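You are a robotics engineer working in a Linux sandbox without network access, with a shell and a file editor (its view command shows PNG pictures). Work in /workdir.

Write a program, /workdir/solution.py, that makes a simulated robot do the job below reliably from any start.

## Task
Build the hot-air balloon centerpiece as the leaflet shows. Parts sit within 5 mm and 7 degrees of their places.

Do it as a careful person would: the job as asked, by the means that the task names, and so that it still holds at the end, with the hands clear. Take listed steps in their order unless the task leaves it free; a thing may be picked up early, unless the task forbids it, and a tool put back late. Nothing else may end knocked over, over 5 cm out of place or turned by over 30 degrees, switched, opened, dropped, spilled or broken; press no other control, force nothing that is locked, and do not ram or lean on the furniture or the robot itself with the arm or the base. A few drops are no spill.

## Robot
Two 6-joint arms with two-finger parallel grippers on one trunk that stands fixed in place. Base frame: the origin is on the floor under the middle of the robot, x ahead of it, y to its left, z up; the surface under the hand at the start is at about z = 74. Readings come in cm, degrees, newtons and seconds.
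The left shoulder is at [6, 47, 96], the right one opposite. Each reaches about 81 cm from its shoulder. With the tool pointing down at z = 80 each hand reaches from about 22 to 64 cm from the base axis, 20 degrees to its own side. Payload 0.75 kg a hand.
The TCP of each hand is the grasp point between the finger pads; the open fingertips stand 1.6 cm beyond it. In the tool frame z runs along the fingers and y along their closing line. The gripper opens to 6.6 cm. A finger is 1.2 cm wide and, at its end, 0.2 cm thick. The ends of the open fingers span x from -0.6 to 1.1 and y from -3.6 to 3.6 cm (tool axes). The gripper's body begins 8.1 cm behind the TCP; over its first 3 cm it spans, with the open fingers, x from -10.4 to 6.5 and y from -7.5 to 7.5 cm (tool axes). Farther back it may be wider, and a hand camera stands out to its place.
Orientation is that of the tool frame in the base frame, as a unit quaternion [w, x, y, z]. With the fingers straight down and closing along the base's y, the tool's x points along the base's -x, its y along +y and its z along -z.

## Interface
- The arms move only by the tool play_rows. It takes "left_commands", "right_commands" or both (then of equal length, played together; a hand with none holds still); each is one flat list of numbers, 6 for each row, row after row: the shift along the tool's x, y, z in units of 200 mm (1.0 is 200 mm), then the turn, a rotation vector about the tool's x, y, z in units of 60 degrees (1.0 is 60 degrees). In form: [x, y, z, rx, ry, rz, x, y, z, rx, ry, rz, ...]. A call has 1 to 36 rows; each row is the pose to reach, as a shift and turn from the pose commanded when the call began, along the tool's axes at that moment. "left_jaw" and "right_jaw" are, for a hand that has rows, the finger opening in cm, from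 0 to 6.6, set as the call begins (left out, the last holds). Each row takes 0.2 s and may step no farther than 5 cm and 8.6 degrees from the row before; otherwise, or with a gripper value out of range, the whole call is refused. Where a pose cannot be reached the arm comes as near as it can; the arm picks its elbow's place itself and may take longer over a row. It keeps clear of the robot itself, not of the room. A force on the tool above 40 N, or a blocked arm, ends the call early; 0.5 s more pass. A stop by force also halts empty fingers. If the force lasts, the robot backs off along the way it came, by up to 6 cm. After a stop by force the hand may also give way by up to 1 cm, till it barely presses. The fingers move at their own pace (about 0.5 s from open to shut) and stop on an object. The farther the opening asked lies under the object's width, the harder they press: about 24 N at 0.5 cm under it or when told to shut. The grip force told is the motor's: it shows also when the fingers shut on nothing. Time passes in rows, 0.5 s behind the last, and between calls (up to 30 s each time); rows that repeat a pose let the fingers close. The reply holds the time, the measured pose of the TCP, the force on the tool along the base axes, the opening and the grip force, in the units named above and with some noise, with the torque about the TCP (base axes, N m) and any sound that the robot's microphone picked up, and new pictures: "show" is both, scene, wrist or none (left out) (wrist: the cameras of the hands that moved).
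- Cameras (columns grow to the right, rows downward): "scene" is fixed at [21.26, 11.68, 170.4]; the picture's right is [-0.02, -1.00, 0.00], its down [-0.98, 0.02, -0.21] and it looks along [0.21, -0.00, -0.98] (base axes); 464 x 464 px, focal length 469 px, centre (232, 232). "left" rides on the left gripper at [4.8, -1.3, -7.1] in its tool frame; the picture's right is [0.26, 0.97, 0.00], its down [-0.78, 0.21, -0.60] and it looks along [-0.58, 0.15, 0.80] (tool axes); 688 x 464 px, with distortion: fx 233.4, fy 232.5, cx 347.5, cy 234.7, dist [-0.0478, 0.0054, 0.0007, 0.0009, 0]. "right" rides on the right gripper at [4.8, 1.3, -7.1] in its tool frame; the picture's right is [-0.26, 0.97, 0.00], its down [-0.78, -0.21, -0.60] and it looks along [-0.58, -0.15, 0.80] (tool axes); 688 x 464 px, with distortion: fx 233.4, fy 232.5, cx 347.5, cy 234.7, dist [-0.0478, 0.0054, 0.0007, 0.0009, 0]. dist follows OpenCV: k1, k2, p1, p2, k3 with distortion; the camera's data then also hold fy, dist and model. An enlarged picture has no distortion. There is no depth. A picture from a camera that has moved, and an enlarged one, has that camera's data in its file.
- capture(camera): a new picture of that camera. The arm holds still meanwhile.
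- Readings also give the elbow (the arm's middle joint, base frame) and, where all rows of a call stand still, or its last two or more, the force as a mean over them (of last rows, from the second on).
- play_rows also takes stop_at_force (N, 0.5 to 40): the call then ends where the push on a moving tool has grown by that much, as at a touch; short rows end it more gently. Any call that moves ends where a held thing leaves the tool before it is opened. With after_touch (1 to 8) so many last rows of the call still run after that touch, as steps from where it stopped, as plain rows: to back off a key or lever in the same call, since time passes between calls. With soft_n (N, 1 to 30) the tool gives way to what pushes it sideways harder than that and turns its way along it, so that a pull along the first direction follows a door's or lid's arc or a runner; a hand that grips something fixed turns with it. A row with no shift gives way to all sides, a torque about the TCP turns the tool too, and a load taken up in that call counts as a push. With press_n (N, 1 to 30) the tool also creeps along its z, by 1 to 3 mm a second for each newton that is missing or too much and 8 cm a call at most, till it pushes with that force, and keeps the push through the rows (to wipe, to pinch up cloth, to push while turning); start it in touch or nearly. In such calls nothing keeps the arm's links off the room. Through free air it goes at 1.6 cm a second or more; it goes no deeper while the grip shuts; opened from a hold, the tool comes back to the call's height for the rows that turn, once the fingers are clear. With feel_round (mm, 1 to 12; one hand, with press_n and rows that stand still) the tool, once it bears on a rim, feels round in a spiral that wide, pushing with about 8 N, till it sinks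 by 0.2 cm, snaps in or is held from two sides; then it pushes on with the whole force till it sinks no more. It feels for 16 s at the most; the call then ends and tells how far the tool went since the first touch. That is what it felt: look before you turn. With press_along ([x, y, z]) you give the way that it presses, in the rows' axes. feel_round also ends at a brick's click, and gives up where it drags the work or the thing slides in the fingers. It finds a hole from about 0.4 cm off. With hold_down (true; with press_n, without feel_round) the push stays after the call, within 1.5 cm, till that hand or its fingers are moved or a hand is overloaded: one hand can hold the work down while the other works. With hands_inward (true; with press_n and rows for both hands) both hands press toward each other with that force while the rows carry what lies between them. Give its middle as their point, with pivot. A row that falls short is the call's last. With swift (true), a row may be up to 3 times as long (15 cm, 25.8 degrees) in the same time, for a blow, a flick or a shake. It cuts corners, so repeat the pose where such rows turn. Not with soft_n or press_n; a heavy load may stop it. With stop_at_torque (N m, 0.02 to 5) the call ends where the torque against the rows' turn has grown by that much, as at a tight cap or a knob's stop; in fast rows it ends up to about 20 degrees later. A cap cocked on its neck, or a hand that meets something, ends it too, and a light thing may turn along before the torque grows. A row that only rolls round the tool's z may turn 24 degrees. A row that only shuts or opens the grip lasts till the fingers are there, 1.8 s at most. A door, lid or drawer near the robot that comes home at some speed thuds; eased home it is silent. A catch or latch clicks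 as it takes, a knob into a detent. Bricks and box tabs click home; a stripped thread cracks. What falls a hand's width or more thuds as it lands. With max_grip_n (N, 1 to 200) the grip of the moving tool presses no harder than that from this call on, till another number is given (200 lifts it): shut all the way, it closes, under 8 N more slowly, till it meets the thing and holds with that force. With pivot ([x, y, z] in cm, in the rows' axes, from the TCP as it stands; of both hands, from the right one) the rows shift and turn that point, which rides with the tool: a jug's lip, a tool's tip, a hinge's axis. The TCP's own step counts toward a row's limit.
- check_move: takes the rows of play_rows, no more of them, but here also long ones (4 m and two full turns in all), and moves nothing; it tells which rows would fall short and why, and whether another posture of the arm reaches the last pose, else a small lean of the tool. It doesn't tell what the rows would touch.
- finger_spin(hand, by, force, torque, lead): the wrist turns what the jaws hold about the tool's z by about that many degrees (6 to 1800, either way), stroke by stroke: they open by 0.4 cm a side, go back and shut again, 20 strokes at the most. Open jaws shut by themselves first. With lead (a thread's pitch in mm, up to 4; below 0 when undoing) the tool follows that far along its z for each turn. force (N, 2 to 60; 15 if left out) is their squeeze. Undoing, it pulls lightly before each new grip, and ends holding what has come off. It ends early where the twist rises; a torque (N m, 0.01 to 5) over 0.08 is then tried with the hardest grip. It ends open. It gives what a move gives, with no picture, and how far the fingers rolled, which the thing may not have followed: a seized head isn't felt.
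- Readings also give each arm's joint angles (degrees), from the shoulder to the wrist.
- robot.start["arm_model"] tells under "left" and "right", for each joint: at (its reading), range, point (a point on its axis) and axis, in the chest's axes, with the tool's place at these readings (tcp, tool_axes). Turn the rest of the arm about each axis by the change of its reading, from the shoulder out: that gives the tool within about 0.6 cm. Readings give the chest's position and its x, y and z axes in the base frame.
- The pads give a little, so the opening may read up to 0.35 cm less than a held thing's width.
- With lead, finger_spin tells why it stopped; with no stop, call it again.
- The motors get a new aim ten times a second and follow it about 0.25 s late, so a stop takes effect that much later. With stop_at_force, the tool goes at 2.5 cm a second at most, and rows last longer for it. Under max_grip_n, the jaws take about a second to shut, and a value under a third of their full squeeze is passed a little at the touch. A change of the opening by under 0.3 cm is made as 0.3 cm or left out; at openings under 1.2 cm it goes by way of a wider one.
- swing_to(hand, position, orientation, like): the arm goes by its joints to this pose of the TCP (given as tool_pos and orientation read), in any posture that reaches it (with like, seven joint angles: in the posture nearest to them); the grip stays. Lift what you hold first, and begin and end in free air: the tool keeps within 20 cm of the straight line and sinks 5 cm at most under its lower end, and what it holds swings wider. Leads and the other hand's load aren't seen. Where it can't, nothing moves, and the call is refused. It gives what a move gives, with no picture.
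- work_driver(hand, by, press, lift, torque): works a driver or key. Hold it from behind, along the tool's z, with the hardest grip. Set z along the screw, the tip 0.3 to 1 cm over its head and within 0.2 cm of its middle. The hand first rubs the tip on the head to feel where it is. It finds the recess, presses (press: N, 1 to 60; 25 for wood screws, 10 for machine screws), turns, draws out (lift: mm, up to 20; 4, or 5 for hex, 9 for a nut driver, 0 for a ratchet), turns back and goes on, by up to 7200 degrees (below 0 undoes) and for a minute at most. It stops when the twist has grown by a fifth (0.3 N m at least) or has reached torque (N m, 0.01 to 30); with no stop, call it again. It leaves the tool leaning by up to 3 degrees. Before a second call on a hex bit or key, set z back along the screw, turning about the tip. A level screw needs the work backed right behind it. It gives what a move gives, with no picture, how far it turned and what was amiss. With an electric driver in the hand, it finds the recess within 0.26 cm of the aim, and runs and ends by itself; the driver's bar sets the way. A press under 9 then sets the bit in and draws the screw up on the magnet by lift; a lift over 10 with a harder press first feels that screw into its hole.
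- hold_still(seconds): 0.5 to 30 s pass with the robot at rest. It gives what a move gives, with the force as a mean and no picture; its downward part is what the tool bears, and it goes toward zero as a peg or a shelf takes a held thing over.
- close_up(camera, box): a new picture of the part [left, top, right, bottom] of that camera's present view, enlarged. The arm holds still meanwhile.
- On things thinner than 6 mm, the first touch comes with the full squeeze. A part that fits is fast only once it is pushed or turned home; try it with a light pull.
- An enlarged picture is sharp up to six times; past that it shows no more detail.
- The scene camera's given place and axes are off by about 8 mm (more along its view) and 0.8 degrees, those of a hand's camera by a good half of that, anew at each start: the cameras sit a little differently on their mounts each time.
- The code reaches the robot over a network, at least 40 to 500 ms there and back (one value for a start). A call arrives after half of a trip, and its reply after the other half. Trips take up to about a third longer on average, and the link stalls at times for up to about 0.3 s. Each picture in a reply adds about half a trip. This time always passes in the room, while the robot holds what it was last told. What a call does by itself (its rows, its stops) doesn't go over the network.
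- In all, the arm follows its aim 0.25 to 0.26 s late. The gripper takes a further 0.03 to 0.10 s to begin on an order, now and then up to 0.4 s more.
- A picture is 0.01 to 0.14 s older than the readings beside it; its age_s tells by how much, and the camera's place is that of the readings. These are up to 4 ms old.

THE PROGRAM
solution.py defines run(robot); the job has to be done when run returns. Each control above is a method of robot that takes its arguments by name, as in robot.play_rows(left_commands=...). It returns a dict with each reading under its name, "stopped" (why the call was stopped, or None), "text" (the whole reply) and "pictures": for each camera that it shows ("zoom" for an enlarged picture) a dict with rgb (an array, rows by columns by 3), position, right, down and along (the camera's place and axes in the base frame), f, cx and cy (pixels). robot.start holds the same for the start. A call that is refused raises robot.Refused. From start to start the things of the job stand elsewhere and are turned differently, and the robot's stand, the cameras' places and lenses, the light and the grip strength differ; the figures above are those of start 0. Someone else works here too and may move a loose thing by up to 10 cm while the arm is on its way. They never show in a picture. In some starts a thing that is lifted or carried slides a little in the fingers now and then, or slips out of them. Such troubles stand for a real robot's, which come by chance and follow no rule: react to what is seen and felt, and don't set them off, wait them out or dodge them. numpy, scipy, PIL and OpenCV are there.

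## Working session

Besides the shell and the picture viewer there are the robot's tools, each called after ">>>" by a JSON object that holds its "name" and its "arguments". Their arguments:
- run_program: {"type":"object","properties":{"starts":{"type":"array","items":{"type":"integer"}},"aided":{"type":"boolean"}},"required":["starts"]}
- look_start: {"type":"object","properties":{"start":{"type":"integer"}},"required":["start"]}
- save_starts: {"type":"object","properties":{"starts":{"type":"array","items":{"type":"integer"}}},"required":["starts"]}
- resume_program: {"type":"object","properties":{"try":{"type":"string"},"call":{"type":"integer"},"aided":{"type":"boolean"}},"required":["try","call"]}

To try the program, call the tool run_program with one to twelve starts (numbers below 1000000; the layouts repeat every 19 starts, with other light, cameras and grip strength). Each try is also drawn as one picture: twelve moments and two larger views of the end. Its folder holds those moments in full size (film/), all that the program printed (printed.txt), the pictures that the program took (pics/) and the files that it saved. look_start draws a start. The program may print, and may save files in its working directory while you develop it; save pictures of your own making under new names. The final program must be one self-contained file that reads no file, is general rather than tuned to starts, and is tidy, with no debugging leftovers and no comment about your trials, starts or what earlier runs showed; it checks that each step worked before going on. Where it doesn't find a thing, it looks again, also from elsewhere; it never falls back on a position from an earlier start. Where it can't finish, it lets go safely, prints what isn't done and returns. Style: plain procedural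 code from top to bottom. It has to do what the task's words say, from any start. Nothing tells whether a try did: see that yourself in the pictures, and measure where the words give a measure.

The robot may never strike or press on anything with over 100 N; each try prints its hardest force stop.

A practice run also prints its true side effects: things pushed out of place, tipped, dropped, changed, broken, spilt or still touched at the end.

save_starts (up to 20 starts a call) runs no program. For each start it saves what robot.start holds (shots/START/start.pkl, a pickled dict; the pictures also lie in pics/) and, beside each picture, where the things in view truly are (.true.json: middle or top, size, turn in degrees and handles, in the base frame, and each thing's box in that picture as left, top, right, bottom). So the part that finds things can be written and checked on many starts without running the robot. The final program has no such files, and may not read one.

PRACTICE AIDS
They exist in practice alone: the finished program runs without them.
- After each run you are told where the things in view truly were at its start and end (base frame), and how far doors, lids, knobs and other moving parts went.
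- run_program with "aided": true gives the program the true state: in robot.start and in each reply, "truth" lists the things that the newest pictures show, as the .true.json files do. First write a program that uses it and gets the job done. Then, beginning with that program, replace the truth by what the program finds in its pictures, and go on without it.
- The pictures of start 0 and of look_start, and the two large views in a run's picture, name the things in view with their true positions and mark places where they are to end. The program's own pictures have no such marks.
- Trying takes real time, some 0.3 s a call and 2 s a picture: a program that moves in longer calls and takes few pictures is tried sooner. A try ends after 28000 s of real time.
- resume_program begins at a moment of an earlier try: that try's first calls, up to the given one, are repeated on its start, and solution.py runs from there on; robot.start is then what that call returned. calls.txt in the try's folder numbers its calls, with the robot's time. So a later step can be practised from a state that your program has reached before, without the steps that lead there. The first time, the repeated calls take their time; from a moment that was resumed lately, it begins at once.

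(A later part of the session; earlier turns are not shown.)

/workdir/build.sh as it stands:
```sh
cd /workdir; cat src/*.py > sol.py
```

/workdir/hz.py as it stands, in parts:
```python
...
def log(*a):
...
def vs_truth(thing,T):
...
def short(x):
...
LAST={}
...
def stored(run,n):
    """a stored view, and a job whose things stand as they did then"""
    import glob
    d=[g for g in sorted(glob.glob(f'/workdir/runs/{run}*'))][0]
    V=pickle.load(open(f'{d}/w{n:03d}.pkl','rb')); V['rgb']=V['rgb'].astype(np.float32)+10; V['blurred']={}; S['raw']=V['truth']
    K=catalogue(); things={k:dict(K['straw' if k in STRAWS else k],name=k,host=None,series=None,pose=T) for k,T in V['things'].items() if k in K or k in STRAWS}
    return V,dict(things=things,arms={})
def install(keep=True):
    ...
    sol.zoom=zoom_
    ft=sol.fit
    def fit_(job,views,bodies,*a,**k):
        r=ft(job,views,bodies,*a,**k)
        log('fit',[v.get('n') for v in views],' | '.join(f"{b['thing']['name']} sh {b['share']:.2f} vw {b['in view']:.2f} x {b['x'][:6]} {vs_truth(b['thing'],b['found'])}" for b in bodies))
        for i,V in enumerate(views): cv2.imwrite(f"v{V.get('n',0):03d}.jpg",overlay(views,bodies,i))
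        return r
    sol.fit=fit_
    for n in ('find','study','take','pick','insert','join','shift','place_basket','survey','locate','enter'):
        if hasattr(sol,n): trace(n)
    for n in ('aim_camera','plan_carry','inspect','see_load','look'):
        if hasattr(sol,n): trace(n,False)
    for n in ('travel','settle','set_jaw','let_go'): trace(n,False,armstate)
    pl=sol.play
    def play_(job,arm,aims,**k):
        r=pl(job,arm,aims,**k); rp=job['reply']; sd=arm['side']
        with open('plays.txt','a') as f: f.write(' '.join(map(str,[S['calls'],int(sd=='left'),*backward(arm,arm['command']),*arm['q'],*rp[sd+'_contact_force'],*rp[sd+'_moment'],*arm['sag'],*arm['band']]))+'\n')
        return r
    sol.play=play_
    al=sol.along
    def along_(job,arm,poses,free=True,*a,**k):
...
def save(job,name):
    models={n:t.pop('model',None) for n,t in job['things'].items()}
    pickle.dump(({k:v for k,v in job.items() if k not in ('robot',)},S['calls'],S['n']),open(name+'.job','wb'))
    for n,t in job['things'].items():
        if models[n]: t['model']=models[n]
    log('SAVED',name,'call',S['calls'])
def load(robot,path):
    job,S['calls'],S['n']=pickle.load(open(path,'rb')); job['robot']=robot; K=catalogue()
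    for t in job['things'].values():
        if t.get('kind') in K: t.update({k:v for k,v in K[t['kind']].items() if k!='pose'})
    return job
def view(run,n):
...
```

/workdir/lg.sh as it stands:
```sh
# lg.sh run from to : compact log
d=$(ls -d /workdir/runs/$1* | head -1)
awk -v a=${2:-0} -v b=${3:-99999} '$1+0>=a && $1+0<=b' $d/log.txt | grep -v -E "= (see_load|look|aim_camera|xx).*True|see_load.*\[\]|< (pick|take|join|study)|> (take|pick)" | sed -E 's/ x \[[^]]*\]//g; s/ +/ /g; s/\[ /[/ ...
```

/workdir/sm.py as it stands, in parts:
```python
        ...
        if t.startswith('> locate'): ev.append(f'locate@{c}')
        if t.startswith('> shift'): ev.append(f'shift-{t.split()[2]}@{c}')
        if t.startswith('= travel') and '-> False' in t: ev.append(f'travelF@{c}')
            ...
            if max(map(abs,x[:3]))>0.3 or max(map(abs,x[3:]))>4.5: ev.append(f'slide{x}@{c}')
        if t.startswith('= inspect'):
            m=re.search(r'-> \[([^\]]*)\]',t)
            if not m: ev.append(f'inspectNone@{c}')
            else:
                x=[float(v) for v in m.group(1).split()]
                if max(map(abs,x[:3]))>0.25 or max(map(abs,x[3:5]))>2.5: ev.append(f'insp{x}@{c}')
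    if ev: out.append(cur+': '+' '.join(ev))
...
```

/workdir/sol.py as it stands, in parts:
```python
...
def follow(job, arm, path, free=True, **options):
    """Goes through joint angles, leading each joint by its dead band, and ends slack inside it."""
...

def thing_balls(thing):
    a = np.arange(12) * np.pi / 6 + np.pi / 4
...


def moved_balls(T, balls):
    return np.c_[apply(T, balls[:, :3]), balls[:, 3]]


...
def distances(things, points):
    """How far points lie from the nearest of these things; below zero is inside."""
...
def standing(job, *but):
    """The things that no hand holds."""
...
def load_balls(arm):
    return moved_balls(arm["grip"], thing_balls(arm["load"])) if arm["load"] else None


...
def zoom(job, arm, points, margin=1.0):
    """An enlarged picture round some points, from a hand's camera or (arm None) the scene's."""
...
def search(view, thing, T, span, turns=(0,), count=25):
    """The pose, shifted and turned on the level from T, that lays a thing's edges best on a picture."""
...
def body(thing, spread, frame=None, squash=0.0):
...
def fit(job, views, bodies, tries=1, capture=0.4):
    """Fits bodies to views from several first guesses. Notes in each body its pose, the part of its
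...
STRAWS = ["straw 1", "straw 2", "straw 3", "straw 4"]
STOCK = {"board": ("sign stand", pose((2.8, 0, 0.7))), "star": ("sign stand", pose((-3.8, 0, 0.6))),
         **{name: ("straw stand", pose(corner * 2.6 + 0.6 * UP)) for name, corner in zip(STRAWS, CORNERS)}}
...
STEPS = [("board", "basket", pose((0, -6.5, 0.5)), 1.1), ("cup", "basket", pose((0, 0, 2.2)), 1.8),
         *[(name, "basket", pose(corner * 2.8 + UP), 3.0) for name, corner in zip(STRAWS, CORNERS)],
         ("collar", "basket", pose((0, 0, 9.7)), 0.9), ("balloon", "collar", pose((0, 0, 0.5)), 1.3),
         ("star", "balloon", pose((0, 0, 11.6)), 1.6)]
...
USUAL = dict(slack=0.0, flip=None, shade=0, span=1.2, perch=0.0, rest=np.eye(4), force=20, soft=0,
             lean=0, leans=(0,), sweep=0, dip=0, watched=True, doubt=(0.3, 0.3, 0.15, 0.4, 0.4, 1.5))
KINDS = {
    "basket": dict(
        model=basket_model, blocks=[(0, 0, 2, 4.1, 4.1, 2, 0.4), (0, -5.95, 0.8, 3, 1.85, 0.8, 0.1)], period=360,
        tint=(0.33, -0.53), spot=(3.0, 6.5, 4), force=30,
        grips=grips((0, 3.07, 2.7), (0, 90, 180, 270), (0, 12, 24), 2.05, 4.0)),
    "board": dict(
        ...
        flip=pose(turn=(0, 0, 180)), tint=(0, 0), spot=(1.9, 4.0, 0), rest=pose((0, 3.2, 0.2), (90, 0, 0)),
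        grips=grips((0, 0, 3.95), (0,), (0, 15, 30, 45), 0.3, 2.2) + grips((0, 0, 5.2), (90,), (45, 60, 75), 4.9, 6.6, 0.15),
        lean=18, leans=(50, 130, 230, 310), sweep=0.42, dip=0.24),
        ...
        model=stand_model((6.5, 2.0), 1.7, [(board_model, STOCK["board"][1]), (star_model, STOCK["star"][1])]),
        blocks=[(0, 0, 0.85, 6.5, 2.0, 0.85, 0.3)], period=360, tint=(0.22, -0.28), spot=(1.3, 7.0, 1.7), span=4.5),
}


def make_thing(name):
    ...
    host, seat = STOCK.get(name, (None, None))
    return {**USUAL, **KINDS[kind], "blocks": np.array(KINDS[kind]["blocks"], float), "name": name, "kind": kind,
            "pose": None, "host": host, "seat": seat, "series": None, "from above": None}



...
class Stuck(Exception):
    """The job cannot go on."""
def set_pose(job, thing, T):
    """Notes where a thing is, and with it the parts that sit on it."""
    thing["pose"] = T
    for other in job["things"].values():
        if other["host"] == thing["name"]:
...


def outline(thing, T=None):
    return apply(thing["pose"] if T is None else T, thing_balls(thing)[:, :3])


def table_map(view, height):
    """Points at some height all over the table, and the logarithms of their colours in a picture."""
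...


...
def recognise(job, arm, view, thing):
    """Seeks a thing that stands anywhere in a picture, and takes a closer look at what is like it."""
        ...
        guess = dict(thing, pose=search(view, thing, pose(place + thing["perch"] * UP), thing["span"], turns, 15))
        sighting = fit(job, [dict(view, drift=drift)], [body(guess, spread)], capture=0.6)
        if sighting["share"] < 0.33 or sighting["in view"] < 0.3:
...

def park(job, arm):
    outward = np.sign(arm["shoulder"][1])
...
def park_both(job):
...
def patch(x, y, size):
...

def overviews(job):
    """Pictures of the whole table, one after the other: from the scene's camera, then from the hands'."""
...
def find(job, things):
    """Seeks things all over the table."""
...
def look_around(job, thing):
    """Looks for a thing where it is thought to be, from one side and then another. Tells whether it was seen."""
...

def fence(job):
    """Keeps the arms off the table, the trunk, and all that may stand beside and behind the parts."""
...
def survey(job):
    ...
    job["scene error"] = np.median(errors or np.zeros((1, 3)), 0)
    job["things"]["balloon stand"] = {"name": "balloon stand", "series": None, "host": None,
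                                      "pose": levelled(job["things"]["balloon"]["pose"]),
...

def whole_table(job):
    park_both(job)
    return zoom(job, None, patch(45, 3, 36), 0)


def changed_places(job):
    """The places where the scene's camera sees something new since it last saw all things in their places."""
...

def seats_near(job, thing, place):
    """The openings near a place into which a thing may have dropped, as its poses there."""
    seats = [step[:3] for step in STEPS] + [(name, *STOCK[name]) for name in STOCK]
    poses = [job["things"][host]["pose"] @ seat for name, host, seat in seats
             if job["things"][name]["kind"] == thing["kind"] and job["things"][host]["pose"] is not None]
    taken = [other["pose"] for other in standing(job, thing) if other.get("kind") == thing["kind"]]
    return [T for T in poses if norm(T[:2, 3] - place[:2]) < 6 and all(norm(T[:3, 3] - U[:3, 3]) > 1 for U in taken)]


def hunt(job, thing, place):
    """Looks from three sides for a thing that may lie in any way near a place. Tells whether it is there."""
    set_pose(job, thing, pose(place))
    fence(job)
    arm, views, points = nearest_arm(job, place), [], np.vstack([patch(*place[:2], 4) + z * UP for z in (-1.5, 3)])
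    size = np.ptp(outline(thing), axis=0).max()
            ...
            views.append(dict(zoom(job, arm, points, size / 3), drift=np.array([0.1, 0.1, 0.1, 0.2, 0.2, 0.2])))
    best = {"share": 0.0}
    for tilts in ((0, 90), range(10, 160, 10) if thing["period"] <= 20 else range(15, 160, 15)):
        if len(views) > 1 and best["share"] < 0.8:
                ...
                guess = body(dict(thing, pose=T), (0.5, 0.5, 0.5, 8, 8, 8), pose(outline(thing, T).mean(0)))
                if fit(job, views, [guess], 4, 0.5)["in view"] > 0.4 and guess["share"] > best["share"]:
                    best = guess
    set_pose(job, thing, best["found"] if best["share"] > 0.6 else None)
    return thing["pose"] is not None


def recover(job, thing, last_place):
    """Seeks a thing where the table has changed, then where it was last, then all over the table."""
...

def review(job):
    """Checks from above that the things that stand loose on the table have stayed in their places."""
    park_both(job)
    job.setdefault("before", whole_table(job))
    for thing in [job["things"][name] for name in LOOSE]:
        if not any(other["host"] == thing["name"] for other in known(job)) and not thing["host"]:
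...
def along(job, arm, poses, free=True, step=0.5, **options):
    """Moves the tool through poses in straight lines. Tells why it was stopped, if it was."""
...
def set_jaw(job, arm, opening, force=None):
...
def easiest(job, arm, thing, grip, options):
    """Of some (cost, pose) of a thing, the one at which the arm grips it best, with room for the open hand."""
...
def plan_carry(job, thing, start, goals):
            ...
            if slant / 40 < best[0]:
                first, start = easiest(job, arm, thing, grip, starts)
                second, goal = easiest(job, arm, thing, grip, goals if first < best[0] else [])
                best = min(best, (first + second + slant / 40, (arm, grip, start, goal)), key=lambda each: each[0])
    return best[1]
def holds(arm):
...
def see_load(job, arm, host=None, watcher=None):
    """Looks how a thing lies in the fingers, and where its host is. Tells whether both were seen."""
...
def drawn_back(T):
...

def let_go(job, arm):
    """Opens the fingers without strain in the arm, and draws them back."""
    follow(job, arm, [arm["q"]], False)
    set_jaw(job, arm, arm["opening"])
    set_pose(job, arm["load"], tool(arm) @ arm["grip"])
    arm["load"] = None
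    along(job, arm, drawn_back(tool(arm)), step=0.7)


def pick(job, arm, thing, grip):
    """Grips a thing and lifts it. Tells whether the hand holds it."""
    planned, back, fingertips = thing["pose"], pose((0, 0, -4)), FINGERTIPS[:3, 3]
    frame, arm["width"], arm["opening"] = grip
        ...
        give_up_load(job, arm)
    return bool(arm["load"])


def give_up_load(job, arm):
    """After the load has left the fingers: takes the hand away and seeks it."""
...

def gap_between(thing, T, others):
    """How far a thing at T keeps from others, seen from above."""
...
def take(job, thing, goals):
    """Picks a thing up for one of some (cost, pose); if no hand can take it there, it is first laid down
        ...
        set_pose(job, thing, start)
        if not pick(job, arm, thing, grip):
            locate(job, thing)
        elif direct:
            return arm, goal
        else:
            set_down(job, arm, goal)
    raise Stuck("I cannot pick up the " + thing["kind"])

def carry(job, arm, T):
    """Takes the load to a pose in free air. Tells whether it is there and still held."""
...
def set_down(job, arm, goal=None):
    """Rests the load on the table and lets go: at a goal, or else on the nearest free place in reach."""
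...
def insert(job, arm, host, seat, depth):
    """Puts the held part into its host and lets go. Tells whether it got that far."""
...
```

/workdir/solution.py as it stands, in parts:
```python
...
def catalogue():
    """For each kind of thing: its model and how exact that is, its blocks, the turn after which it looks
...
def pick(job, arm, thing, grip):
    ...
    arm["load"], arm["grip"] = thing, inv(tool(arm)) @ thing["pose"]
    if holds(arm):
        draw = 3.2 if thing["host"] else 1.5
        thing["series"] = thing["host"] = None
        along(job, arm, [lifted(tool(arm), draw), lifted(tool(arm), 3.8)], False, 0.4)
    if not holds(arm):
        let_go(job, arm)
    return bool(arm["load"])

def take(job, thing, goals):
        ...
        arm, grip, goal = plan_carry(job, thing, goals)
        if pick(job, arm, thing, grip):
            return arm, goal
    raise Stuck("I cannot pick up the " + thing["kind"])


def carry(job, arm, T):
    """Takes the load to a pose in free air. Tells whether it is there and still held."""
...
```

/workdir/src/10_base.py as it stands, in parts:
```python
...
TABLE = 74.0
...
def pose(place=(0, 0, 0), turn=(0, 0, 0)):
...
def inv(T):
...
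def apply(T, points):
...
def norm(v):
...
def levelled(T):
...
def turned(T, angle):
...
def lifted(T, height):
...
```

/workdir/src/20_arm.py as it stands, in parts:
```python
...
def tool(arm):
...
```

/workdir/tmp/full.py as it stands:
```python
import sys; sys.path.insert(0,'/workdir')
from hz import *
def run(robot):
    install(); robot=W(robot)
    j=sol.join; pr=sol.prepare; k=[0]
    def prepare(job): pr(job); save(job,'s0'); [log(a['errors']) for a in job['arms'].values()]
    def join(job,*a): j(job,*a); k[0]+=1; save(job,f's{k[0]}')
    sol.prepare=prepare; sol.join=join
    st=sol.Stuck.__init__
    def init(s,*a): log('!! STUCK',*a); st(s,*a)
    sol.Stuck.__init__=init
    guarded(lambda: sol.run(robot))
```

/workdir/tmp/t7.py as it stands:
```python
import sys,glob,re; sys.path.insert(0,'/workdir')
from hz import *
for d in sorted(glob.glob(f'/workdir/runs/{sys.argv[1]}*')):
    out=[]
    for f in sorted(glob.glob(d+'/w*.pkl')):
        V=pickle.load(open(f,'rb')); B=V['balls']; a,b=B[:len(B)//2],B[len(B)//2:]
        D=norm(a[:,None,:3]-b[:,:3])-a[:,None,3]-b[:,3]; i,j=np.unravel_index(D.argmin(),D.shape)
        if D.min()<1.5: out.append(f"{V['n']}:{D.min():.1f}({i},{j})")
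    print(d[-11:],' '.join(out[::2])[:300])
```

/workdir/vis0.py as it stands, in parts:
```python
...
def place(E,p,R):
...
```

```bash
def set_down(job, arm, goal=None):
    """Rests the load on the table and lets go: at a goal, or else on the nearest free place in reach."""
    thing, T = arm["load"], goal
    if goal is None or not carry(job, arm, lifted(goal, 2)):
        held = tool(arm) @ arm["grip"]
        yaws = yaw_of(held) + np.arange(0, 360, 45)
        for rest in (thing["rest"], np.eye(4)):
            for _, place in free_places(thing, standing(job), held[:3, 3], yaws, rest):
                postures = [joints_for(arm, lifted(place, height) @ inv(arm["grip"])) for height in (0, 2)]
                fits = min(ease(arm, q) for q in postures) > 1 and room(job, arm, postures, laden=False).min() > -0.15
                if T is goal and holds(arm) and fits and carry(job, arm, lifted(place, 2)):
                    T = place
        T = held if T is goal else T
    if not holds(arm):
        return give_up_load(job, arm)
    see_load(job, arm)
    along(job, arm, [lifted(T, height) @ inv(arm["grip"]) for height in (1.0, -0.25)], False, 0.25)
    let_go(job, arm)
    set_pose(job, thing, T)
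    return None if look(job, arm, thing, 3.0) else locate(job, thing)


def place_basket(job):
    """Stands the basket where both hands reach it, with its porch to the right hand. Clears that place first."""
    basket, *others = (job["things"][name] for name in LOOSE)
    for _ in range(7):
        review(job)
        spots = []
        for x in (33, 34.5, 36):
            for y in np.arange(-4, 7, 1.5):
                T = pose((x, y, TABLE), (0, 0, bearing(job["arms"]["right"], (x, y)) - 90))
                if gap_between(basket, T, standing(job, basket, *others)) > 4:
                    blocking = [thing for thing in others if gap_between(basket, T, [thing]) < 2]
                    spots.append((np.hypot(x - 34.5, y - 2) + 6 * len(blocking), T, blocking))
        if not spots:
            return
        _, T, blocking = min(spots, key=lambda spot: spot[0])
        off = step_to(T, basket["pose"])
        if blocking:
            thing = blocking[0]
            obstacles = standing(job, thing) + [dict(basket, pose=T)]
            goals = free_places(thing, obstacles, thing["pose"][:3, 3], [yaw_of(thing["pose"])], np.eye(4))[:8]
        elif norm(off[:3]) > 1.5 or norm(off[3:]) > 10:
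            thing = basket
            goals = [(4 * bool(turn) + abs(turn) / 30, turned(T, turn)) for turn in range(-150, 181, 30)
                     if gap_between(basket, turned(T, turn), standing(job, basket)) > 1]
        else:
            return
        set_down(job, *take(job, thing, goals))


E
cat > src/85_insert.py <<'E'
# ---------------------------------------------------------------- joining the parts

def tool_for(arm, mouth, way, aside, height, lean=0.0):
    """The tool's pose when the load's lower end is aside and above an opening, and its top leans the same way."""
    return mouth @ pose(way * aside + height * UP, np.cross(UP, way) * lean) @ inv(arm["grip"])


def tip_at(arm, mouth):
    """Where the load's lower end is, in the axes of an opening."""
    return apply(inv(mouth) @ tool(arm), arm["grip"][:3, 3])


def lean_ways(job, arm, host, mouth):
    """The ways in which the load may lean, in the axes of the opening, best first."""
    thing, rated = arm["load"], []
    for way in [about("z", np.radians(angle))[:, 0] for angle in thing["leans"]]:
        postures = [joints_for(arm, tool_for(arm, mouth, way, -0.3, height, thing["lean"])) for height in (0, 2.5)]
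        clear = min(room(job, arm, postures, but=[host]).min(), room(job, arm, postures, laden=False).min(), 1.0)
        homeward = mouth[:3, :3] @ way @ unit(arm["shoulder"] - mouth[:3, 3])
        margin = min(25, *[ease(arm, q) for q in postures])
        rated.append((clear + 0.3 * homeward + margin / 15 - 3 * (margin < 0), way))
    rated.sort(key=lambda each: -each[0])
    return [way for merit, way in rated[:3] if merit > rated[0][0] - 0.6]


def post_watcher(job, arm, host, mouth, way, depth):
    """Brings the other hand's camera to where it sees an opening from the side, clear of the holding hand's way."""
    thing, watcher = arm["load"], other_arm(job, arm)
    if not thing["watched"]:
        return None
    leaning, upright, seated = (tool_for(arm, mouth, way, 0, *at) for at in ((0, thing["lean"]), (2.5, 0), (-depth, 0)))
    arm["ahead"] = [joints_for(arm, T) for T in (leaning, upright, seated, drawn_back(seated)[-1])]
    points = apply(mouth, np.vstack([CORNERS * 1.5, CORNERS * 1.5 + 2.5 * UP]) + 0.2 * UP)
    distance = 13 + np.ptp(outline(thing)[:, 2]) * 0.5
    posted = aim_camera(job, watcher, points, bearing(watcher, mouth[:3, 3]), 62, distance, 0, [thing, host])
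    arm["ahead"] = []
    if not posted:
        park(job, watcher)
    return watcher if posted else None


def enter(job, arm, host, lip, way, watcher, deeper):
    """Brings the load's lower end into an opening: a leaning part dips an edge in, sweeps it against the
    far wall and straightens. Tells whether it is in, or gives None if part or host was lost from sight."""
    lean, sweep, dip = (arm["load"][key] for key in ("lean", "sweep", "dip"))

    def at(aside, height, part=1.0):
        return tool_for(arm, host["pose"] @ lip, way, aside * sweep, height, lean * part)

    for _ in range(5):
        if not holds(arm) or not see_load(job, arm, host, watcher):
            return None
        off = tip_at(arm, host["pose"] @ lip) + way * sweep - (0.35 + dip) * UP
        if norm(off[:2]) < 0.35 and abs(off[2]) < 0.6:
            break
        settle(job, arm, at(-1, 0.6 + dip), arm["grip"][:3, 3], 0.15, 3)
    settle(job, arm, at(-1, 0.35 + dip), arm["grip"][:3, 3], 0.07, 8)
    path = [(-0.85, -0.1, 1), (0.7, -0.42, 1), (0.5, -0.55, 0.5), (0.15, -0.85, 0)] if lean else [(0, -0.7, 0)]
    along(job, arm, [at(aside, height - deeper, part) for aside, height, part in path], False, 0.1)
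    seen = holds(arm) and see_load(job, arm, host, watcher)
    x, y, z = tip_at(arm, host["pose"] @ lip)
    return bool(seen and z < -0.3 and np.hypot(x, y) < 0.4)


def lower(job, arm, host, lip, depth, watcher):
    """Lets the load down its opening in short steps, so that little strain builds up if it sticks.
    Tells whether it got deep enough to be let go."""
    for _ in range(int(depth / 0.6) + 2):
        x, y, z = tip_at(arm, host["pose"] @ lip)
        if z > 0.15 - depth:
            T = host["pose"] @ lip @ pose((x / 2, y / 2, max(z - 0.7, -depth - 0.15)))
            along(job, arm, [T @ inv(arm["grip"])], False, 0.2)
            if tip_at(arm, host["pose"] @ lip)[2] > z - 0.1:
                break
    if depth > 2 and holds(arm):
        see_load(job, arm, host, watcher)
    return bool(holds(arm) and tip_at(arm, host["pose"] @ lip)[2] < -0.5 * depth)


def insert(job, arm, host, seat, depth):
    """Puts the held part into its host and lets go. Tells whether it got that far."""
    thing, lip = arm["load"], seat @ pose(depth * UP)
    for attempt in range(4):
        park(job, other_arm(job, arm))
        ways = lean_ways(job, arm, host, host["pose"] @ lip)
        way = ways[attempt % len(ways)]
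        if not carry(job, arm, tool_for(arm, host["pose"] @ lip, way, 0, 2.5, thing["lean"]) @ arm["grip"]):
            return False
        watcher = post_watcher(job, arm, host, host["pose"] @ lip, way, depth)
        for deeper in (0, 0.12, 0.24):
            inside = enter(job, arm, host, lip, way, watcher, deeper)
            if inside and lower(job, arm, host, lip, depth, watcher):
                let_go(job, arm)
                return True
            if not holds(arm):
                return False
            along(job, arm, [lifted(tool(arm), 2.5 - tip_at(arm, host["pose"] @ lip)[2])], False, 0.25)
            if inside is None:
                along(job, arm, [lifted(tool(arm), 2.0)])
                locate(job, host)
                break
    return False


def inspect(job, arm, thing, host, seat):
    """Looks from the side whether a part sits on its host as it should."""
    released = thing["pose"]
    park(job, other_arm(job, arm))
    for turn, slant in ((0, 50), (45, 40), (-45, 40)):
        points = outline(thing, host["pose"] @ seat)
        distance = 14 + np.ptp(points[:, 2]) * 0.6
        if not aim_camera(job, arm, points, bearing(arm, points[0]) + turn, slant, distance, 0, [thing, host]):
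            continue
        views = pictures_of(job, arm, thing, host, None)
        pairs = [[body(dict(thing, pose=T), (0.3, 0.3, 0.3, 2, 2, 3)), body(host, host["doubt"])]
                 for T in (host["pose"] @ seat, released)]
        for bodies in pairs:
            fit(job, views, bodies, 8)
        part, base = max(pairs, key=lambda bodies: bodies[0]["share"] + bodies[1]["share"])
        if min(part["share"], base["share"]) > 0.55:
            set_pose(job, host, base["found"])
            set_pose(job, thing, part["found"])
            off = min((step_to(T, part["found"]) for T in twins(thing, base["found"] @ seat)), key=lambda step: abs(step[5]))
            if norm(off[:2]) < 0.7 and abs(off[2]) < 0.42 and norm(off[3:5]) < 5 and (thing["period"] <= 20 or abs(off[5]) < 5):
                return True
    return False


def join(job, name, host_name, seat, depth):
    """Does one step of the leaflet. The part is turned square to the basket, whatever its host's turn."""
    thing, host = job["things"][name], job["things"][host_name]
    for _ in range(5):
        review(job)
        squared = pose(turn=(0, 0, yaw_of(job["things"]["basket"]["pose"]) - yaw_of(host["pose"]))) @ seat
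        planned = host["pose"]
        arm, goal = take(job, thing, [(0, planned @ squared)])
        if insert(job, arm, host, inv(planned) @ goal, depth):
            if inspect(job, arm, thing, host, squared):
                thing["host"], thing["seat"] = host_name, inv(host["pose"]) @ thing["pose"]
                return
            locate(job, thing)
        else:
            set_down(job, arm)
    raise Stuck("the " + thing["kind"] + " does not go into its place")


E
cat > src/90_main.py <<'E'
# ---------------------------------------------------------------- the job

def begin(robot):
    names = ["basket", *[step[0] for step in STEPS], "straw stand", "sign stand"]
    unseen = np.array([(40, 0, 0, 40, 100, 16, 0), (-20, 0, 0, 20, 70, 10, 0)])
    job = {"robot": robot, "arms": {side: make_arm(robot.start, side) for side in SIDES},
           "things": {name: make_thing(name) for name in names}, "room": [{"pose": pose((20, 0, TABLE)), "blocks": unseen}],
           "lenses": robot.start["pictures"], "fixes": [], "scene error": np.zeros(3)}
    for side, arm in job["arms"].items():
        take_readings(arm, robot.start)
        arm["command"] = forward(arm, arm["q"])
        arm["camera"] = inv(arm["command"]) @ camera_pose(robot.start["pictures"][side])
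    return job


def prepare(job):
    survey(job)
    place_basket(job)
    for arm in job["arms"].values():
        study(job, arm, job["things"]["basket"],
              [(0, 15, 18, 0), (0, 10, 17, 80), (0, 10, 17, -80), (40, 35, 17, 0), (-40, 35, 17, 0), (0, 60, 17, 0)])
    place_basket(job)


def run(robot):
    job = begin(robot)
    try:
        prepare(job)
        for step in STEPS:
            join(job, *step)
    except (Stuck, robot.Refused) as trouble:
        print("I have to stop:", trouble)
    for arm in job["arms"].values():
        if arm["load"]:
            set_down(job, arm)
    park_both(job)
    undone = [name for name, host, _, _ in STEPS if job["things"][name]["host"] != host]
    print("Not in place: " + ", ".join(undone) if undone else "The centerpiece is built.")
E
sed -i '1i from itertools import islice\n' src/10_base.py
sh build.sh; python3 -c "import sol"; python3 -m pyflakes sol.py 2>&1 | head
```

```text
python3.13: No module named pyflakes
```

```bash
cd /workdir; cat > ed.py <<'E'
def sub(f,a,b,n=1):
    f=f if '.py' in f else __import__('glob').glob(f'/workdir/src/{f}_*')[0]
    s=open(f).read(); assert s.count(a)>=1,(f,a); open(f,'w').write(s.replace(a,b) if n==0 else s.replace(a,b,n))
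def cut(f,a,b,new=''):
    f=f if '.py' in f else __import__('glob').glob(f'/workdir/src/{f}_*')[0]
    s=open(f).read(); i=s.index(a); j=s.index(b,i+1) if b else len(s); open(f,'w').write(s[:i]+new+s[j:])
E
python3 - <<'E'
from ed import *
cut('35','def thing_balls(','def moved_balls','''def surface(blocks):
    """Points all over some blocks."""
    a = np.arange(12) * np.pi / 6 + np.pi / 4
    return np.array([(*(block[:2] + np.sign(way) * (block[3:5] - block[6]) + way * block[6]), z)
                     for block in blocks for way in np.c_[np.cos(a), np.sin(a)]
                     for z in block[2] + block[5] * np.linspace(-1, 1, int(block[5]) + 2)])


def outline(thing, T=None):
    return apply(thing["pose"] if T is None else T, thing["surface"])


''')
sub('35','''    return moved_balls(arm["grip"], thing_balls(arm["load"])) if arm["load"] else None''','''    return np.insert(outline(arm["load"], arm["grip"]), 3, 0.2, axis=1) if arm["load"] else None''')
cut('70','def outline(','def table_map')
sub('70','''    thing["pose"] = T
    for other''','''    thing["pose"] = T
    for other''')
cut('70','''    job["things"]["balloon stand"] = {''','''    fence(job)''','''    job["things"]["balloon stand"]["pose"] = levelled(job["things"]["balloon"]["pose"])
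    job["before"] = whole_table(job)
''')
sub('70','''def overviews(job):''','''def whole_table(job):
    park_both(job)
    return zoom(job, None, patch(45, 3, 36), 0)


def overviews(job):''')
cut('75','def whole_table','def changed_places')
sub('75','''    job.setdefault("before", whole_table(job))
''','')
sub('50','''span=4.5),
}''','''span=4.5),
    "balloon stand": dict(blocks=[(0, 0, 0.3, 4.9, 4.9, 1, 4.9)]),
}''')
cut('50','''    return {**USUAL, **KINDS''',None,'''    blocks = np.array(KINDS[kind]["blocks"], float)
    return {**USUAL, **KINDS[kind], "name": name, "kind": kind, "blocks": blocks, "surface": surface(blocks),
            "pose": None, "host": host, "seat": seat, "series": None, "from above": None}


''')
sub('50','(45, 60, 75), 4.9','(50, 62, 75), 4.9')
sub('90','"straw stand", "sign stand"]','"straw stand", "sign stand", "balloon stand"]')
cut('75','def seats_near','def hunt','''def seats_near(job, thing, place):
    """The openings near a place into which a thing may have dropped, as its poses there."""
    seats = [step[:3] for step in STEPS] + [(name, *STOCK[name]) for name in STOCK]
    poses = [job["things"][host]["pose"] @ seat for name, host, seat in seats
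             if job["things"][name]["kind"] == thing["kind"] and job["things"][host]["pose"] is not None]
    return [T for T in poses if norm(T[:2, 3] - place[:2]) < 6]


''')
sub('75','''    set_pose(job, thing, pose(place))
    fence(job)
''','''    set_pose(job, thing, pose(place))
''')
sub('75','''    best = {"share": 0.0}
''','''    best, alike = {"share": 0.0}, [other for other in standing(job, thing) if other["kind"] == thing["kind"]]
''')
sub('75','''                if fit(job, views, [guess], 4, 0.5)["in view"] > 0.4 and guess["share"] > best["share"]:
''','''                fit(job, views, [guess], 4, 0.5)
                apart = distances(alike, outline(thing, guess["found"]).mean(0)) > 0
                if apart and guess["in view"] > 0.4 and guess["share"] > best["share"]:
''')
cut('75','def recover(','def review','''def recover(job, thing):
    """Seeks a thing where the table has changed, then where it was last, then all over the table."""
    last_place = np.r_[thing["pose"][:2, 3], TABLE]
    thing["series"] = thing["host"] = None
    set_pose(job, thing, None)
    if not any(hunt(job, thing, place) for place in changed_places(job) + [last_place]):
        find(job, [thing])
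        if not look_around(job, thing):
            raise Stuck("I cannot see the " + thing["kind"] + " well")


def locate(job, thing):
    """Makes sure where a thing is."""
    if thing.pop("dropped", False):
        recover(job, thing)
    elif not look_around(job, thing):
        if thing["host"]:
            locate(job, job["things"][thing["host"]])
        if not (thing["host"] and look_around(job, thing)):
            recover(job, thing)


''')
cut('80','def give_up_load','def gap_between')
cut('80','def let_go','def pick','''def let_go(job, arm):
    """Opens the fingers without strain in the arm, and draws them back. Notes if they had lost the load."""
    thing = arm["load"]
    thing["dropped"] = not holds(arm)
    follow(job, arm, [arm["q"]], False)
    set_jaw(job, arm, arm["opening"])
    set_pose(job, thing, tool(arm) @ arm["grip"])
    arm["load"] = None
    along(job, arm, drawn_back(tool(arm)), step=0.7)


''')
cut('80','''    if not holds(arm):
        let_go(job, arm)
        return False''','''    return bool(arm["load"])''','''    if holds(arm):
        thing["series"] = thing["host"] = None
        along(job, arm, [lifted(tool(arm), 4.0)], False, 0.4)
    if not holds(arm):
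        let_go(job, arm)
''')
cut('80','''    if not holds(arm):
        return give_up_load(job, arm)''','def place_basket','''    if holds(arm):
        see_load(job, arm)
        along(job, arm, [lifted(T, height) @ inv(arm["grip"]) for height in (1.0, -0.25)], False, 0.25)
    let_go(job, arm)


''')
sub('80','''    if goal is None or not carry(job, arm, lifted(goal, 2)):''','''    if (goal is None or not carry(job, arm, lifted(goal, 2))) and holds(arm):''')
sub('80','''        if not pick(job, arm, thing, grip):
            locate(job, thing)
        elif direct:
            return arm, goal
        else:
            set_down(job, arm, goal)
''','''        if pick(job, arm, thing, grip):
            if direct:
                return arm, goal
            set_down(job, arm, goal)
        locate(job, thing)
''')
sub('80','''        set_down(job, *take(job, thing, goals))
''','''        set_down(job, *take(job, thing, goals))
        locate(job, thing)
''')
sub('80','''                first, start = easiest(job, arm, thing, grip, starts)
                second, goal = easiest(job, arm, thing, grip, goals if first < best[0] else [])
                best = min(best, (first + second + slant / 40, (arm, grip, start, goal)), key=lambda each: each[0])''','''                first, here = easiest(job, arm, thing, grip, starts)
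                second, there = easiest(job, arm, thing, grip, goals if first < best[0] else [])
                best = min(best, (first + second + awkward, (arm, grip, here, there)), key=lambda each: each[0])''')
sub('80','''        for arm in job["arms"].values():
            if slant / 40 < best[0]:''','''        awkward = slant / 40 + (slant > 46)
        for arm in job["arms"].values():
            if awkward < best[0]:''')
sub('85','''                return
            locate(job, thing)
        else:
            set_down(job, arm)
''','''                return
        else:
            set_down(job, arm)
        locate(job, thing)
''')
sub('hz.py',"K=catalogue(); things={k:dict(K['straw' if k in STRAWS else k],name=k,host=None,series=None,pose=T) for k,T in V['things'].items() if k in K or k in STRAWS}","things={k:dict(make_thing(k),host=None,pose=T) for k,T in V['things'].items()}")
sub('hz.py',"""job['robot']=robot; K=catalogue()
    for t in job['things'].values():
        if t.get('kind') in K: t.update({k:v for k,v in K[t['kind']].items() if k!='pose'})""","""job['robot']=robot; job.setdefault('scene error',np.zeros(3))
    for a in job['arms'].values(): a.setdefault('ahead',[])
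    for t in job['things'].values():
        t.update({k:v for k,v in make_thing(t['name']).items() if k not in ('pose','host','seat','series')})""")
sub('hz.py',"for n in ('find','study',","for n in ('hunt','recover','set_down','find','study',")
sub('hz.py',"('aim_camera','plan_carry','inspect','see_load','look')","('aim_camera','inspect','see_load','look','lower','changed_places')")
sub('hz.py',"    for n in ('travel','settle'","""    pc=sol.plan_carry
    def pc_(job,thing,start,goals):
        t0=time.process_time(); r=pc(job,thing,start,goals)
        if start is thing['pose']: log('= plan_carry',thing['name'],r and (r[0]['side'],short(r[1][0]),r[1][1],short(r[2]),short(r[3])),f'[{time.process_time()-t0:.1f}s]')
        return r
    sol.plan_carry=pc_
    for n in ('travel','settle'""")
sub('hz.py',"    pickle.dump(({k:v for k,v in job.items() if k not in ('robot',)}","    if 'before' in job: job['before']['blurred']={}\n    pickle.dump(({k:v for k,v in job.items() if k not in ('robot',)}")
sub('sm.py',"""        if t.startswith('= inspect'):
            m=re.search(r'-> \\[([^\\]]*)\\]',t)
            if not m: ev.append(f'inspectNone@{c}')
            else:
                x=[float(v) for v in m.group(1).split()]
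                if max(map(abs,x[:3]))>0.25 or max(map(abs,x[3:5]))>2.5: ev.append(f'insp{x}@{c}')""","""        if t.startswith('= inspect') and 'False' in t: ev.append(f'inspectF@{c}')
        if t.startswith('= lower') and 'False' in t: ev.append(f'lowerF@{c}')
        if t.startswith('< hunt'): ev.append(f'hunt{t.split()[3][0]}@{c}')
        if t.startswith('> enter') and 'None' in t and 'cup' not in cur: ev.append(f'nowatcher@{c}')""")
sub('sm.py',"""if t.startswith('> shift'): ev.append(f'shift-{t.split()[2]}@{c}')""","""if t.startswith('> set_down'): ev.append(f'down@{c}')""")
E
sh build.sh; python3 -c "import hz"; cat > tmp/t8.py <<'E'
import sys; sys.path.insert(0,'/workdir')
from hz import *
# offline recognise on stored overview + the following closer view
run=sys.argv[1]
for a in sys.argv[2:]:
    name,n1,n2=a.split(','); V,job=stored(run,int(n1)); C,_=stored(run,int(n2))
    for t in job['things'].values(): t['pose']=None
    th=job['things'][name]; sol.zoom=lambda *a,**k:C
    ft=sol.fit
    def f(job,v,b,*a,**k):
        r=ft(job,v,b,*a,**k); print('  ',v[0]['n'],f"{r['share']:.2f} {r['in view']:.2f}",vs_truth(th,r['found']),LAST['x'][7:10]); return r
    sol.fit=f; recognise(job,None if V['cam']=='scene' else 1,V,th); sol.fit=ft
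    print(name,V['cam'],vs_truth(th,th['pose']))
E
sh lg.sh 025_start10 78 86 150 | head -12;  sh lg.sh 025_start11 0 12 130 | head -14
```

```text
78 fit [32] basket 0.02 0.95 err [7.35 -3.61 -0.04] yaw -1.0 tilt 0.1/0
78 fit [32] basket 0.08 0.93 err [6.06 -4.33 0.02] yaw -0.8 tilt 0.6/0
78 fit [32] basket 0.08 0.94 err [6.4 -3.75 0.05] yaw -1.1 tilt 0.5/0
78 fit [32] basket 0.10 0.93 err [6.06 -4.29 -0.13] yaw 0.1 tilt 0.6/0
78 = take_fix right basket -> False err [7.24 -3.51 0.] yaw -1.2 tilt 0.0/0 trust 0.99 
78 > find [basket]
80 = travel right [-10.85 -12.84 99.87 -2.27 92.66 1.02] -> True at [34.57 -52.93 107.83] F [1.3, 0.6, 1.3] gap 6.59 
81 fit [33] basket 0.34 1.00 err [-1.99 -1.24 -0.] tilt 0.0/0
81 fit [33] basket 0.24 0.85 err [23.93 11.48 0.] yaw 54.2 tilt 0.0/0
81 fit [33] basket 0.34 1.00 err [32.21 -7.48 0.] yaw 11.9 tilt 0.0/0
81 fit [33] basket 0.25 1.00 err [35.01 -0.6 0.] yaw 120.4 tilt 0.0/0
81 fit [33] basket 0.19 1.00 err [31.64 -1.37 -0.] yaw 136.6 tilt 0.0/0
0 > survey 
0 > find [basket collar straw stand ..]
1 = travel left [-11.69 -11.89 99.24 -0. 92.65 0.31] -> True at [34.8 52.9 107.66] F [-2.0, -0.6, -0.2] gap 6.6 
2 = travel right [-11.69 -11.89 99.23 -0. 92.66 0.31] -> True at [34.81 -53.12 107.61] F [-1.1, -0.7, 0.6] gap 6.6 
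3 fit [1] basket 0.99 1.00 err [1.26 0.33 0.] yaw 0.5 tilt 0.0/0
4 fit [2] basket 1.00 1.00 err [0.54 0.19 0.01] yaw 0.5 tilt 0.0/0
4 fit [1] collar 0.73 0.58 err [1.12 0.02 0.] yaw 2.6 tilt 0.0/0
5 fit [3] collar 0.96 1.00 err [0.65 0.17 0.01] yaw -0.2 tilt 0.0/0
5 fit [1] straw stand 0.70 0.80 
6 fit [4] straw stand 0.50 1.00 
6 fit [1] straw stand 0.26 1.00 
6 fit [1] straw stand 0.23 1.00 
6 fit [1] straw stand 0.26 1.00 
6 fit [1] straw stand 0.25 0.79 
```

```bash
cd /workdir; sh lg.sh 025_start10 82 86 110 | head -8; python3 tmp/t8.py 025_start10 basket,33,35 basket,34,35 2>&1 | cut -c1-120 | head -30;  python3 tmp/t8.py 025_start11 "straw stand,1,4" | head -4
```

```text
82 fit [34] basket 0.28 0.67 err [-4.35 -1.33 -0.] yaw -36.7 tilt 0.0/0
82 fit [34] basket 0.24 0.64 err [23.92 11.73 -0.] yaw 53.8 tilt 0.0/0
82 fit [34] basket 0.32 0.98 err [32.19 -7.47 0.] yaw 11.8 tilt 0.0/0
82 fit [34] basket 0.22 0.84 err [32.6 -2.98 0.] yaw 22.7 tilt 0.0/0
82 fit [34] basket 0.19 0.96 err [28.74 1.7 0.] yaw -122.3 tilt 0.0/0
83 fit [35] basket 0.59 0.62 err [0.62 3.62 0.] yaw -179.9 tilt 0.0/0
84 fit [36] basket 0.75 1.00 err [0.61 3.56 0.] yaw -179.8 tilt 0.0/0
84 < find -> None [16.1s]
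   33 1.00 1.00 err [-1.06  0.13  0.  ] yaw 0.0 tilt 0.1/0 [ 0.04  0.   -0.58]
   35 1.00 0.36 err [-1.07  0.12  0.  ] yaw 0.1 tilt 0.0/0 [ 0.05  0.   -0.28]
   35 0.62 0.59 err [1.44 0.85 0.  ] yaw 90.1 tilt 0.1/0 [ 0.04  0.   -0.27]
   35 0.60 0.61 err [0.71 3.36 0.  ] yaw -179.9 tilt 0.1/0 [ 0.04  0.   -0.27]
   35 1.00 0.36 err [-1.8   2.64  0.  ] yaw -89.9 tilt 0.1/0 [ 0.05  0.   -0.29]
   33 0.28 0.94 err [-4.71 -2.27 -0.  ] yaw -90.2 tilt 0.0/0 [-0.02 -0.01 -0.13]
   33 0.30 1.00 err [13.91 17.6  -0.  ] yaw 95.2 tilt 0.1/0 [-0.07 -0.01  0.13]
   33 0.21 1.00 err [23.93 11.48  0.  ] yaw 54.3 tilt 0.0/0 [-0.01 -0.01 -0.07]
   33 0.15 0.94 err [ 23.39 -19.84   0.  ] yaw -12.3 tilt 0.0/0 [-0.01 -0.01  0.25]
   33 0.32 0.53 err [ 23.56 -23.39   0.  ] yaw -96.9 tilt 0.0/0 [-0.03 -0.01  0.02]
   33 0.32 1.00 err [32.2  -7.48 -0.  ] yaw 11.9 tilt 0.0/0 [ 0.07  0.01 -0.22]
basket scene 
   34 0.28 0.75 err [-1.6  -0.39  0.  ] yaw 154.6 tilt 0.0/0 [ 0.01 -0.   -0.19]
   34 0.20 0.77 err [23.93 11.73  0.  ] yaw 54.2 tilt 0.0/0 [-0.01  0.   -0.  ]
   34 0.33 0.98 err [32.2  -7.47 -0.  ] yaw 11.8 tilt 0.0/0 [ 0.06  0.   -0.14]
   35 0.00 0.00 err [32.2  -7.47 -0.  ] yaw 11.8 tilt 0.0/0 [ 0.06  0.   -0.14]
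   35 0.00 0.00 err [34.52 -6.25 -0.  ] yaw 101.8 tilt 0.0/0 [ 0.06  0.   -0.14]
   35 0.00 0.02 err [33.3  -3.94 -0.  ] yaw -168.2 tilt 0.0/0 [ 0.06  0.   -0.14]
   35 0.00 0.01 err [30.99 -5.16 -0.  ] yaw -78.2 tilt 0.0/0 [ 0.06  0.   -0.14]
   34 0.14 1.00 err [ 24.52 -21.19   0.  ] yaw -17.6 tilt 0.0/0 [ 0.04 -0.   -0.25]
   34 0.15 1.00 err [ 24.05 -23.41   0.  ] yaw -134.1 tilt 0.0/0 [ 0.07  0.   -0.33]
   34 0.22 0.84 err [32.59 -2.99  0.  ] yaw 22.6 tilt 0.0/0 [ 0.02 -0.03 -0.23]
   34 0.21 1.00 err [28.72  1.69 -0.  ] yaw -121.9 tilt 0.0/0 [ 0.03  0.02 -0.06]
basket scene 
   1 0.87 0.80  [ 0.6   0.03 -3.48]
   4 0.56 1.00  [ 0.3   0.02 -2.44]
   1 0.49 1.00  [-1.08 -0.01  6.45]
   4 0.00 0.00  [-1.08 -0.01  6.45]
```

```bash
cd /workdir; python3 - <<'E'
from ed import *
cut('70','''        sighting = fit(job, [dict(view, drift=drift)]''','def park(','''        wide = dict(view, drift=drift)
        sighting = fit(job, [wide], [body(guess, spread)], capture=0.6)
        if sighting["share"] < 0.36 or sighting["in view"] < 0.3:
            continue
        closer, best = zoom(job, arm, outline(thing, sighting["found"]), 4), 0.0
        for turn in (0, 90, 180, 270) if thing["period"] == 360 else (0,):
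            narrow = dict(closer, pose=wide["found"] @ inv(view["pose"]) @ closer["pose"], drift=drift)
            close = fit(job, [narrow], [body(dict(thing, pose=turned(sighting["found"], turn)), spread)], 4)
            if close["share"] > 0.66 and close["in view"] > 0.6 and close["share"] * close["in view"] > best:
                best = close["share"] * close["in view"]
                set_pose(job, thing, levelled(close["found"]))
                if not arm:
                    thing["from above"] = (closer["pose"] @ inv(narrow["found"]) @ close["found"])[:3, 3]
        if best:
            return


''')
E
sh build.sh; python3 tmp/t8.py 025_start10 basket,33,36 2>&1 | cut -c1-120 | head -7;  python3 tmp/t8.py 025_start11 "straw stand,1,4" | head -4; grep -E "fit \[(5|6|7|8|9|10)\]" runs/025_start11/log.txt | cut -c1-60 | head
```

```text
   33 1.00 1.00 err [-1.06  0.13  0.  ] yaw 0.0 tilt 0.1/0 [ 0.04  0.   -0.58]
   36 1.00 1.00 err [-0.99  0.14  0.01] yaw 0.1 tilt 0.3/0 [-0.13 -0.01  0.05]
   36 0.75 1.00 err [1.48 0.86 0.  ] yaw 90.1 tilt 0.0/0 [-0.05 -0.    0.24]
   36 0.75 1.00 err [0.75 3.38 0.  ] yaw -179.9 tilt 0.0/0 [-0.05 -0.01  0.25]
   36 0.75 1.00 err [-1.76  2.65  0.  ] yaw -89.9 tilt 0.1/0 [-0.04 -0.01  0.24]
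basket scene err [-1.    0.14  0.  ] yaw 0.1 tilt 0.0/0
   1 0.87 0.80  [ 0.6   0.03 -3.48]
   4 0.87 1.00  [ 0.01  0.01 -0.03]
straw stand scene 
   7   11.2     fit [5] sign stand sh 0.57 vw 1.00 x [-0.18 
   8   11.2     fit [6] cup sh 0.86 vw 1.00 x [-0.24 -0.05  
   9   11.2     fit [7] straw stand sh 0.18 vw 1.00 x [-0.01
   9   11.2     fit [7] straw stand sh 0.32 vw 0.51 x [-0.  
   9   11.2     fit [7] straw stand sh 0.21 vw 1.00 x [-0.04
   9   11.2     fit [7] straw stand sh 0.18 vw 1.00 x [-0.02
   9   11.2     fit [7] straw stand sh 0.18 vw 1.00 x [-0.03
   9   11.2     fit [7] straw stand sh 0.18 vw 0.83 x [ 0.01
   9   11.2     fit [7] balloon sh 0.98 vw 1.00 x [-0.09  0.
  10   11.2     fit [8] balloon sh 0.91 vw 1.00 x [-0.16  0.
```

```bash
cd /workdir; cp tmp/full.py solution.py
```

```text
(no output)
```

>>> {"name": "run_program", "arguments": {"starts": [3,7], "aided": true}}

```text
start 3: the program ran to its end; ended at 1245 s after 460 calls; force stops 0; side effects: none; picture: runs/027_start3/film.png
truly, at the start (base frame, cm): wooden balloon basket middle [40.9, 12.9, 76.0], turned 53.0 degrees; yellow mint cup middle [35.3, 32.7, 75.7], turned 68.0 degrees; wide blue straw middle [43.9, 31.6, 79.4], turned -90.0 degrees; wide blue straw middle [49.1, 31.6, 79.4], turned -90.0 degrees; wide blue straw middle [43.9, 26.4, 79.4], turned -90.0 degrees; wide blue straw middle [49.1, 26.4, 79.4], turned -90.0 degrees; white balloon collar middle [40.0, -7.9, 74.9], turned -129.0 degrees; striped paper balloon middle [53.0, -12.5, 81.3], turned -90.0 degrees; gold star topper middle [57.5, 24.8, 77.4], turned -90.0 degrees; small chalkboard middle [57.5, 18.2, 77.9], turned -90.0 degrees; leaflet middle [75.7, 10.6, 87.3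], turned -74.0 degrees
truly, at the end (base frame, cm): wooden balloon basket middle [33.5, 0.4, 76.0], turned -29.0 degrees; yellow mint cup middle [34.4, 2.1, 77.9], turned 44.0 degrees; wide blue straw middle [33.3, 5.9, 79.8], turned -123.0 degrees; wide blue straw middle [38.2, 3.1, 79.8], turned -124.0 degrees; wide blue straw middle [30.5, 0.9, 79.8], turned -143.0 degrees; wide blue straw middle [35.5, -1.8, 79.8], turned -145.0 degrees; white balloon collar middle [34.4, 2.0, 84.6], turned -119.0 degrees; striped paper balloon middle [34.4, 2.0, 90.9], turned -90.0 degrees; gold star topper middle [34.4, 2.0, 98.7], turned -29.0 degrees; small chalkboard middle [31.2, -3.7, 77.7], turned -29.0 degrees; pink cart wheel middle [34.5, -54.7, 79.1], turned -90.0 degrees; pink cart wheel middle [34.5, -44.3, 79.1], turned -90.0 degrees; white scalloped rail middle [40.5, -49.5, 76.5], turned -90.0 degrees; white cart upright middle [53.0, -54.0, 81.7], turned -90.0 degrees; white cart upright middle [53.0, -45.0, 81.7], turned -90.0 degrees; white scalloped rail middle [46.5, -49.5, 76.5], turned -90.0 degrees
The centerpiece is built.

start 7: the program ran to its end; ended at 1405 s after 582 calls; force stops 0; side effects: none; picture: runs/027_start7/film.png
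truly, at the start (base frame, cm): wooden balloon basket middle [47.2, 22.8, 76.0], turned 180.0 degrees; yellow mint cup middle [49.8, 5.6, 75.7], turned 157.0 degrees; wide blue straw middle [43.9, 36.6, 79.4], turned -90.0 degrees; wide blue straw middle [49.1, 36.6, 79.4], turned -90.0 degrees; wide blue straw middle [43.9, 31.4, 79.4], turned -90.0 degrees; wide blue straw middle [49.1, 31.4, 79.4], turned -90.0 degrees; white balloon collar middle [38.6, -6.3, 74.9], turned 114.0 degrees; striped paper balloon middle [53.0, -7.5, 81.3], turned -90.0 degrees; gold star topper middle [57.5, 29.8, 77.4], turned -90.0 degrees; small chalkboard middle [57.5, 23.2, 77.9], turned -90.0 degrees; pink cart wheel middle [34.5, -39.3, 79.1], turned -90.0 degrees
truly, at the end (base frame, cm): wooden balloon basket middle [32.3, 4.5, 76.0], turned -26.0 degrees; yellow mint cup middle [33.2, 6.2, 77.9], turned 144.0 degrees; wide blue straw middle [31.8, 9.9, 79.8], turned -110.0 degrees; wide blue straw middle [36.8, 7.5, 79.8], turned 148.0 degrees; wide blue straw middle [29.3, 4.9, 79.8], turned -138.0 degrees; white balloon collar middle [33.1, 6.2, 84.6], turned 154.0 degrees; striped paper balloon middle [33.2, 6.1, 90.9], turned -86.0 degrees; gold star topper middle [33.2, 6.2, 98.7], turned -26.0 degrees; small chalkboard middle [30.2, 0.3, 77.7], turned -26.0 degrees; pink cart wheel middle [34.5, -49.7, 79.1], turned -90.0 degrees; pink cart wheel middle [34.5, -39.3, 79.1], turned -90.0 degrees; white cart upright middle [53.0, -49.0, 81.7], turned -90.0 degrees; white scalloped rail middle [40.5, -44.5, 76.5], turned -90.0 degrees; white scalloped rail middle [46.5, -44.5, 76.5], turned -90.0 degrees; white cart upright middle [53.0, -40.0, 81.7], turned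 -90.0 degrees; cart handle middle [32.5, -68.0, 76.1], turned 0.0 degrees
The centerpiece is built.
```

```bash
cd /workdir; python3 sm.py 027; python3 tmp/t6.py 027; python3 tmp/t7.py 027
```

```text
027_start3 | prep: pickF@46 locate@46 huntT@58 down@67 locate@73 | board: slide[0.0, 0.03, 0.62, 0.01, 0.08, 0.35]@127 | s2: travelF@237 travelF@237 travelF@237 | s3: travelF@276
027_start7 | prep: down@60 locate@67 | cup: pickF@157 locate@157 huntT@169 | s1: enterF@225 enterF@242 enterF@257 | s2: travelF@307 travelF@307 | s3: travelF@350 travelF@350 | s4: enterF@409 enterF@423 enterF@436
/027_start3 [('[-0.06 -0.03 -0.13  0.08 -0.07 -0.05]', '[0.2, -1.7, -1.6]')] []
/027_start7 [('[-0.03  0.03 -0.05  0.05  0.31 -0.2 ]', '[-1.7, 3.3, -0.6]')] ['straw 1@288 [ 0.1 -0.2  0.   1.   0. ]']
/027_start3 
/027_start7 
```

```bash
cd /workdir; for r in 027_start3 027_start7 025_start2 026_start2; do echo $r; ls -l --time-style=+%H:%M:%S runs/$r/*.job runs/$r/calls.txt runs/$r/film.png 2>/dev/null | awk '{printf "%s ",$6}'; echo; grep -E "< (join|survey|place_basket|hunt|study)" runs/$r/log.txt 2>/dev/null| grep -oE "[a-z_]+ -> .*" | sed 's/ -> [A-Za-z]* *//' | tr '\n' ' '; echo; done; nproc; uptime; ls runs/027_start7/pics | wc -l
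```

```text
027_start3
00:00:00 00:00:00 13:19:11 13:22:44 13:25:12 13:28:28 13:33:09 13:36:48 13:40:49 13:43:56 13:47:29 13:50:40 

027_start7
00:00:00 00:00:00 13:17:38 13:21:34 13:25:05 13:33:39 13:37:34 13:41:21 13:49:31 13:52:29 13:56:06 13:59:06 

025_start2
00:00:00 00:00:00 11:20:16 11:23:54 11:25:57 11:28:29 11:30:55 11:33:31 11:35:48 11:38:23 11:41:22 11:44:27 

026_start2
00:00:00 00:00:00 

2
 14:01:29 up  7:13,  0 users,  load average: 0.34, 0.15, 0.09
412
```

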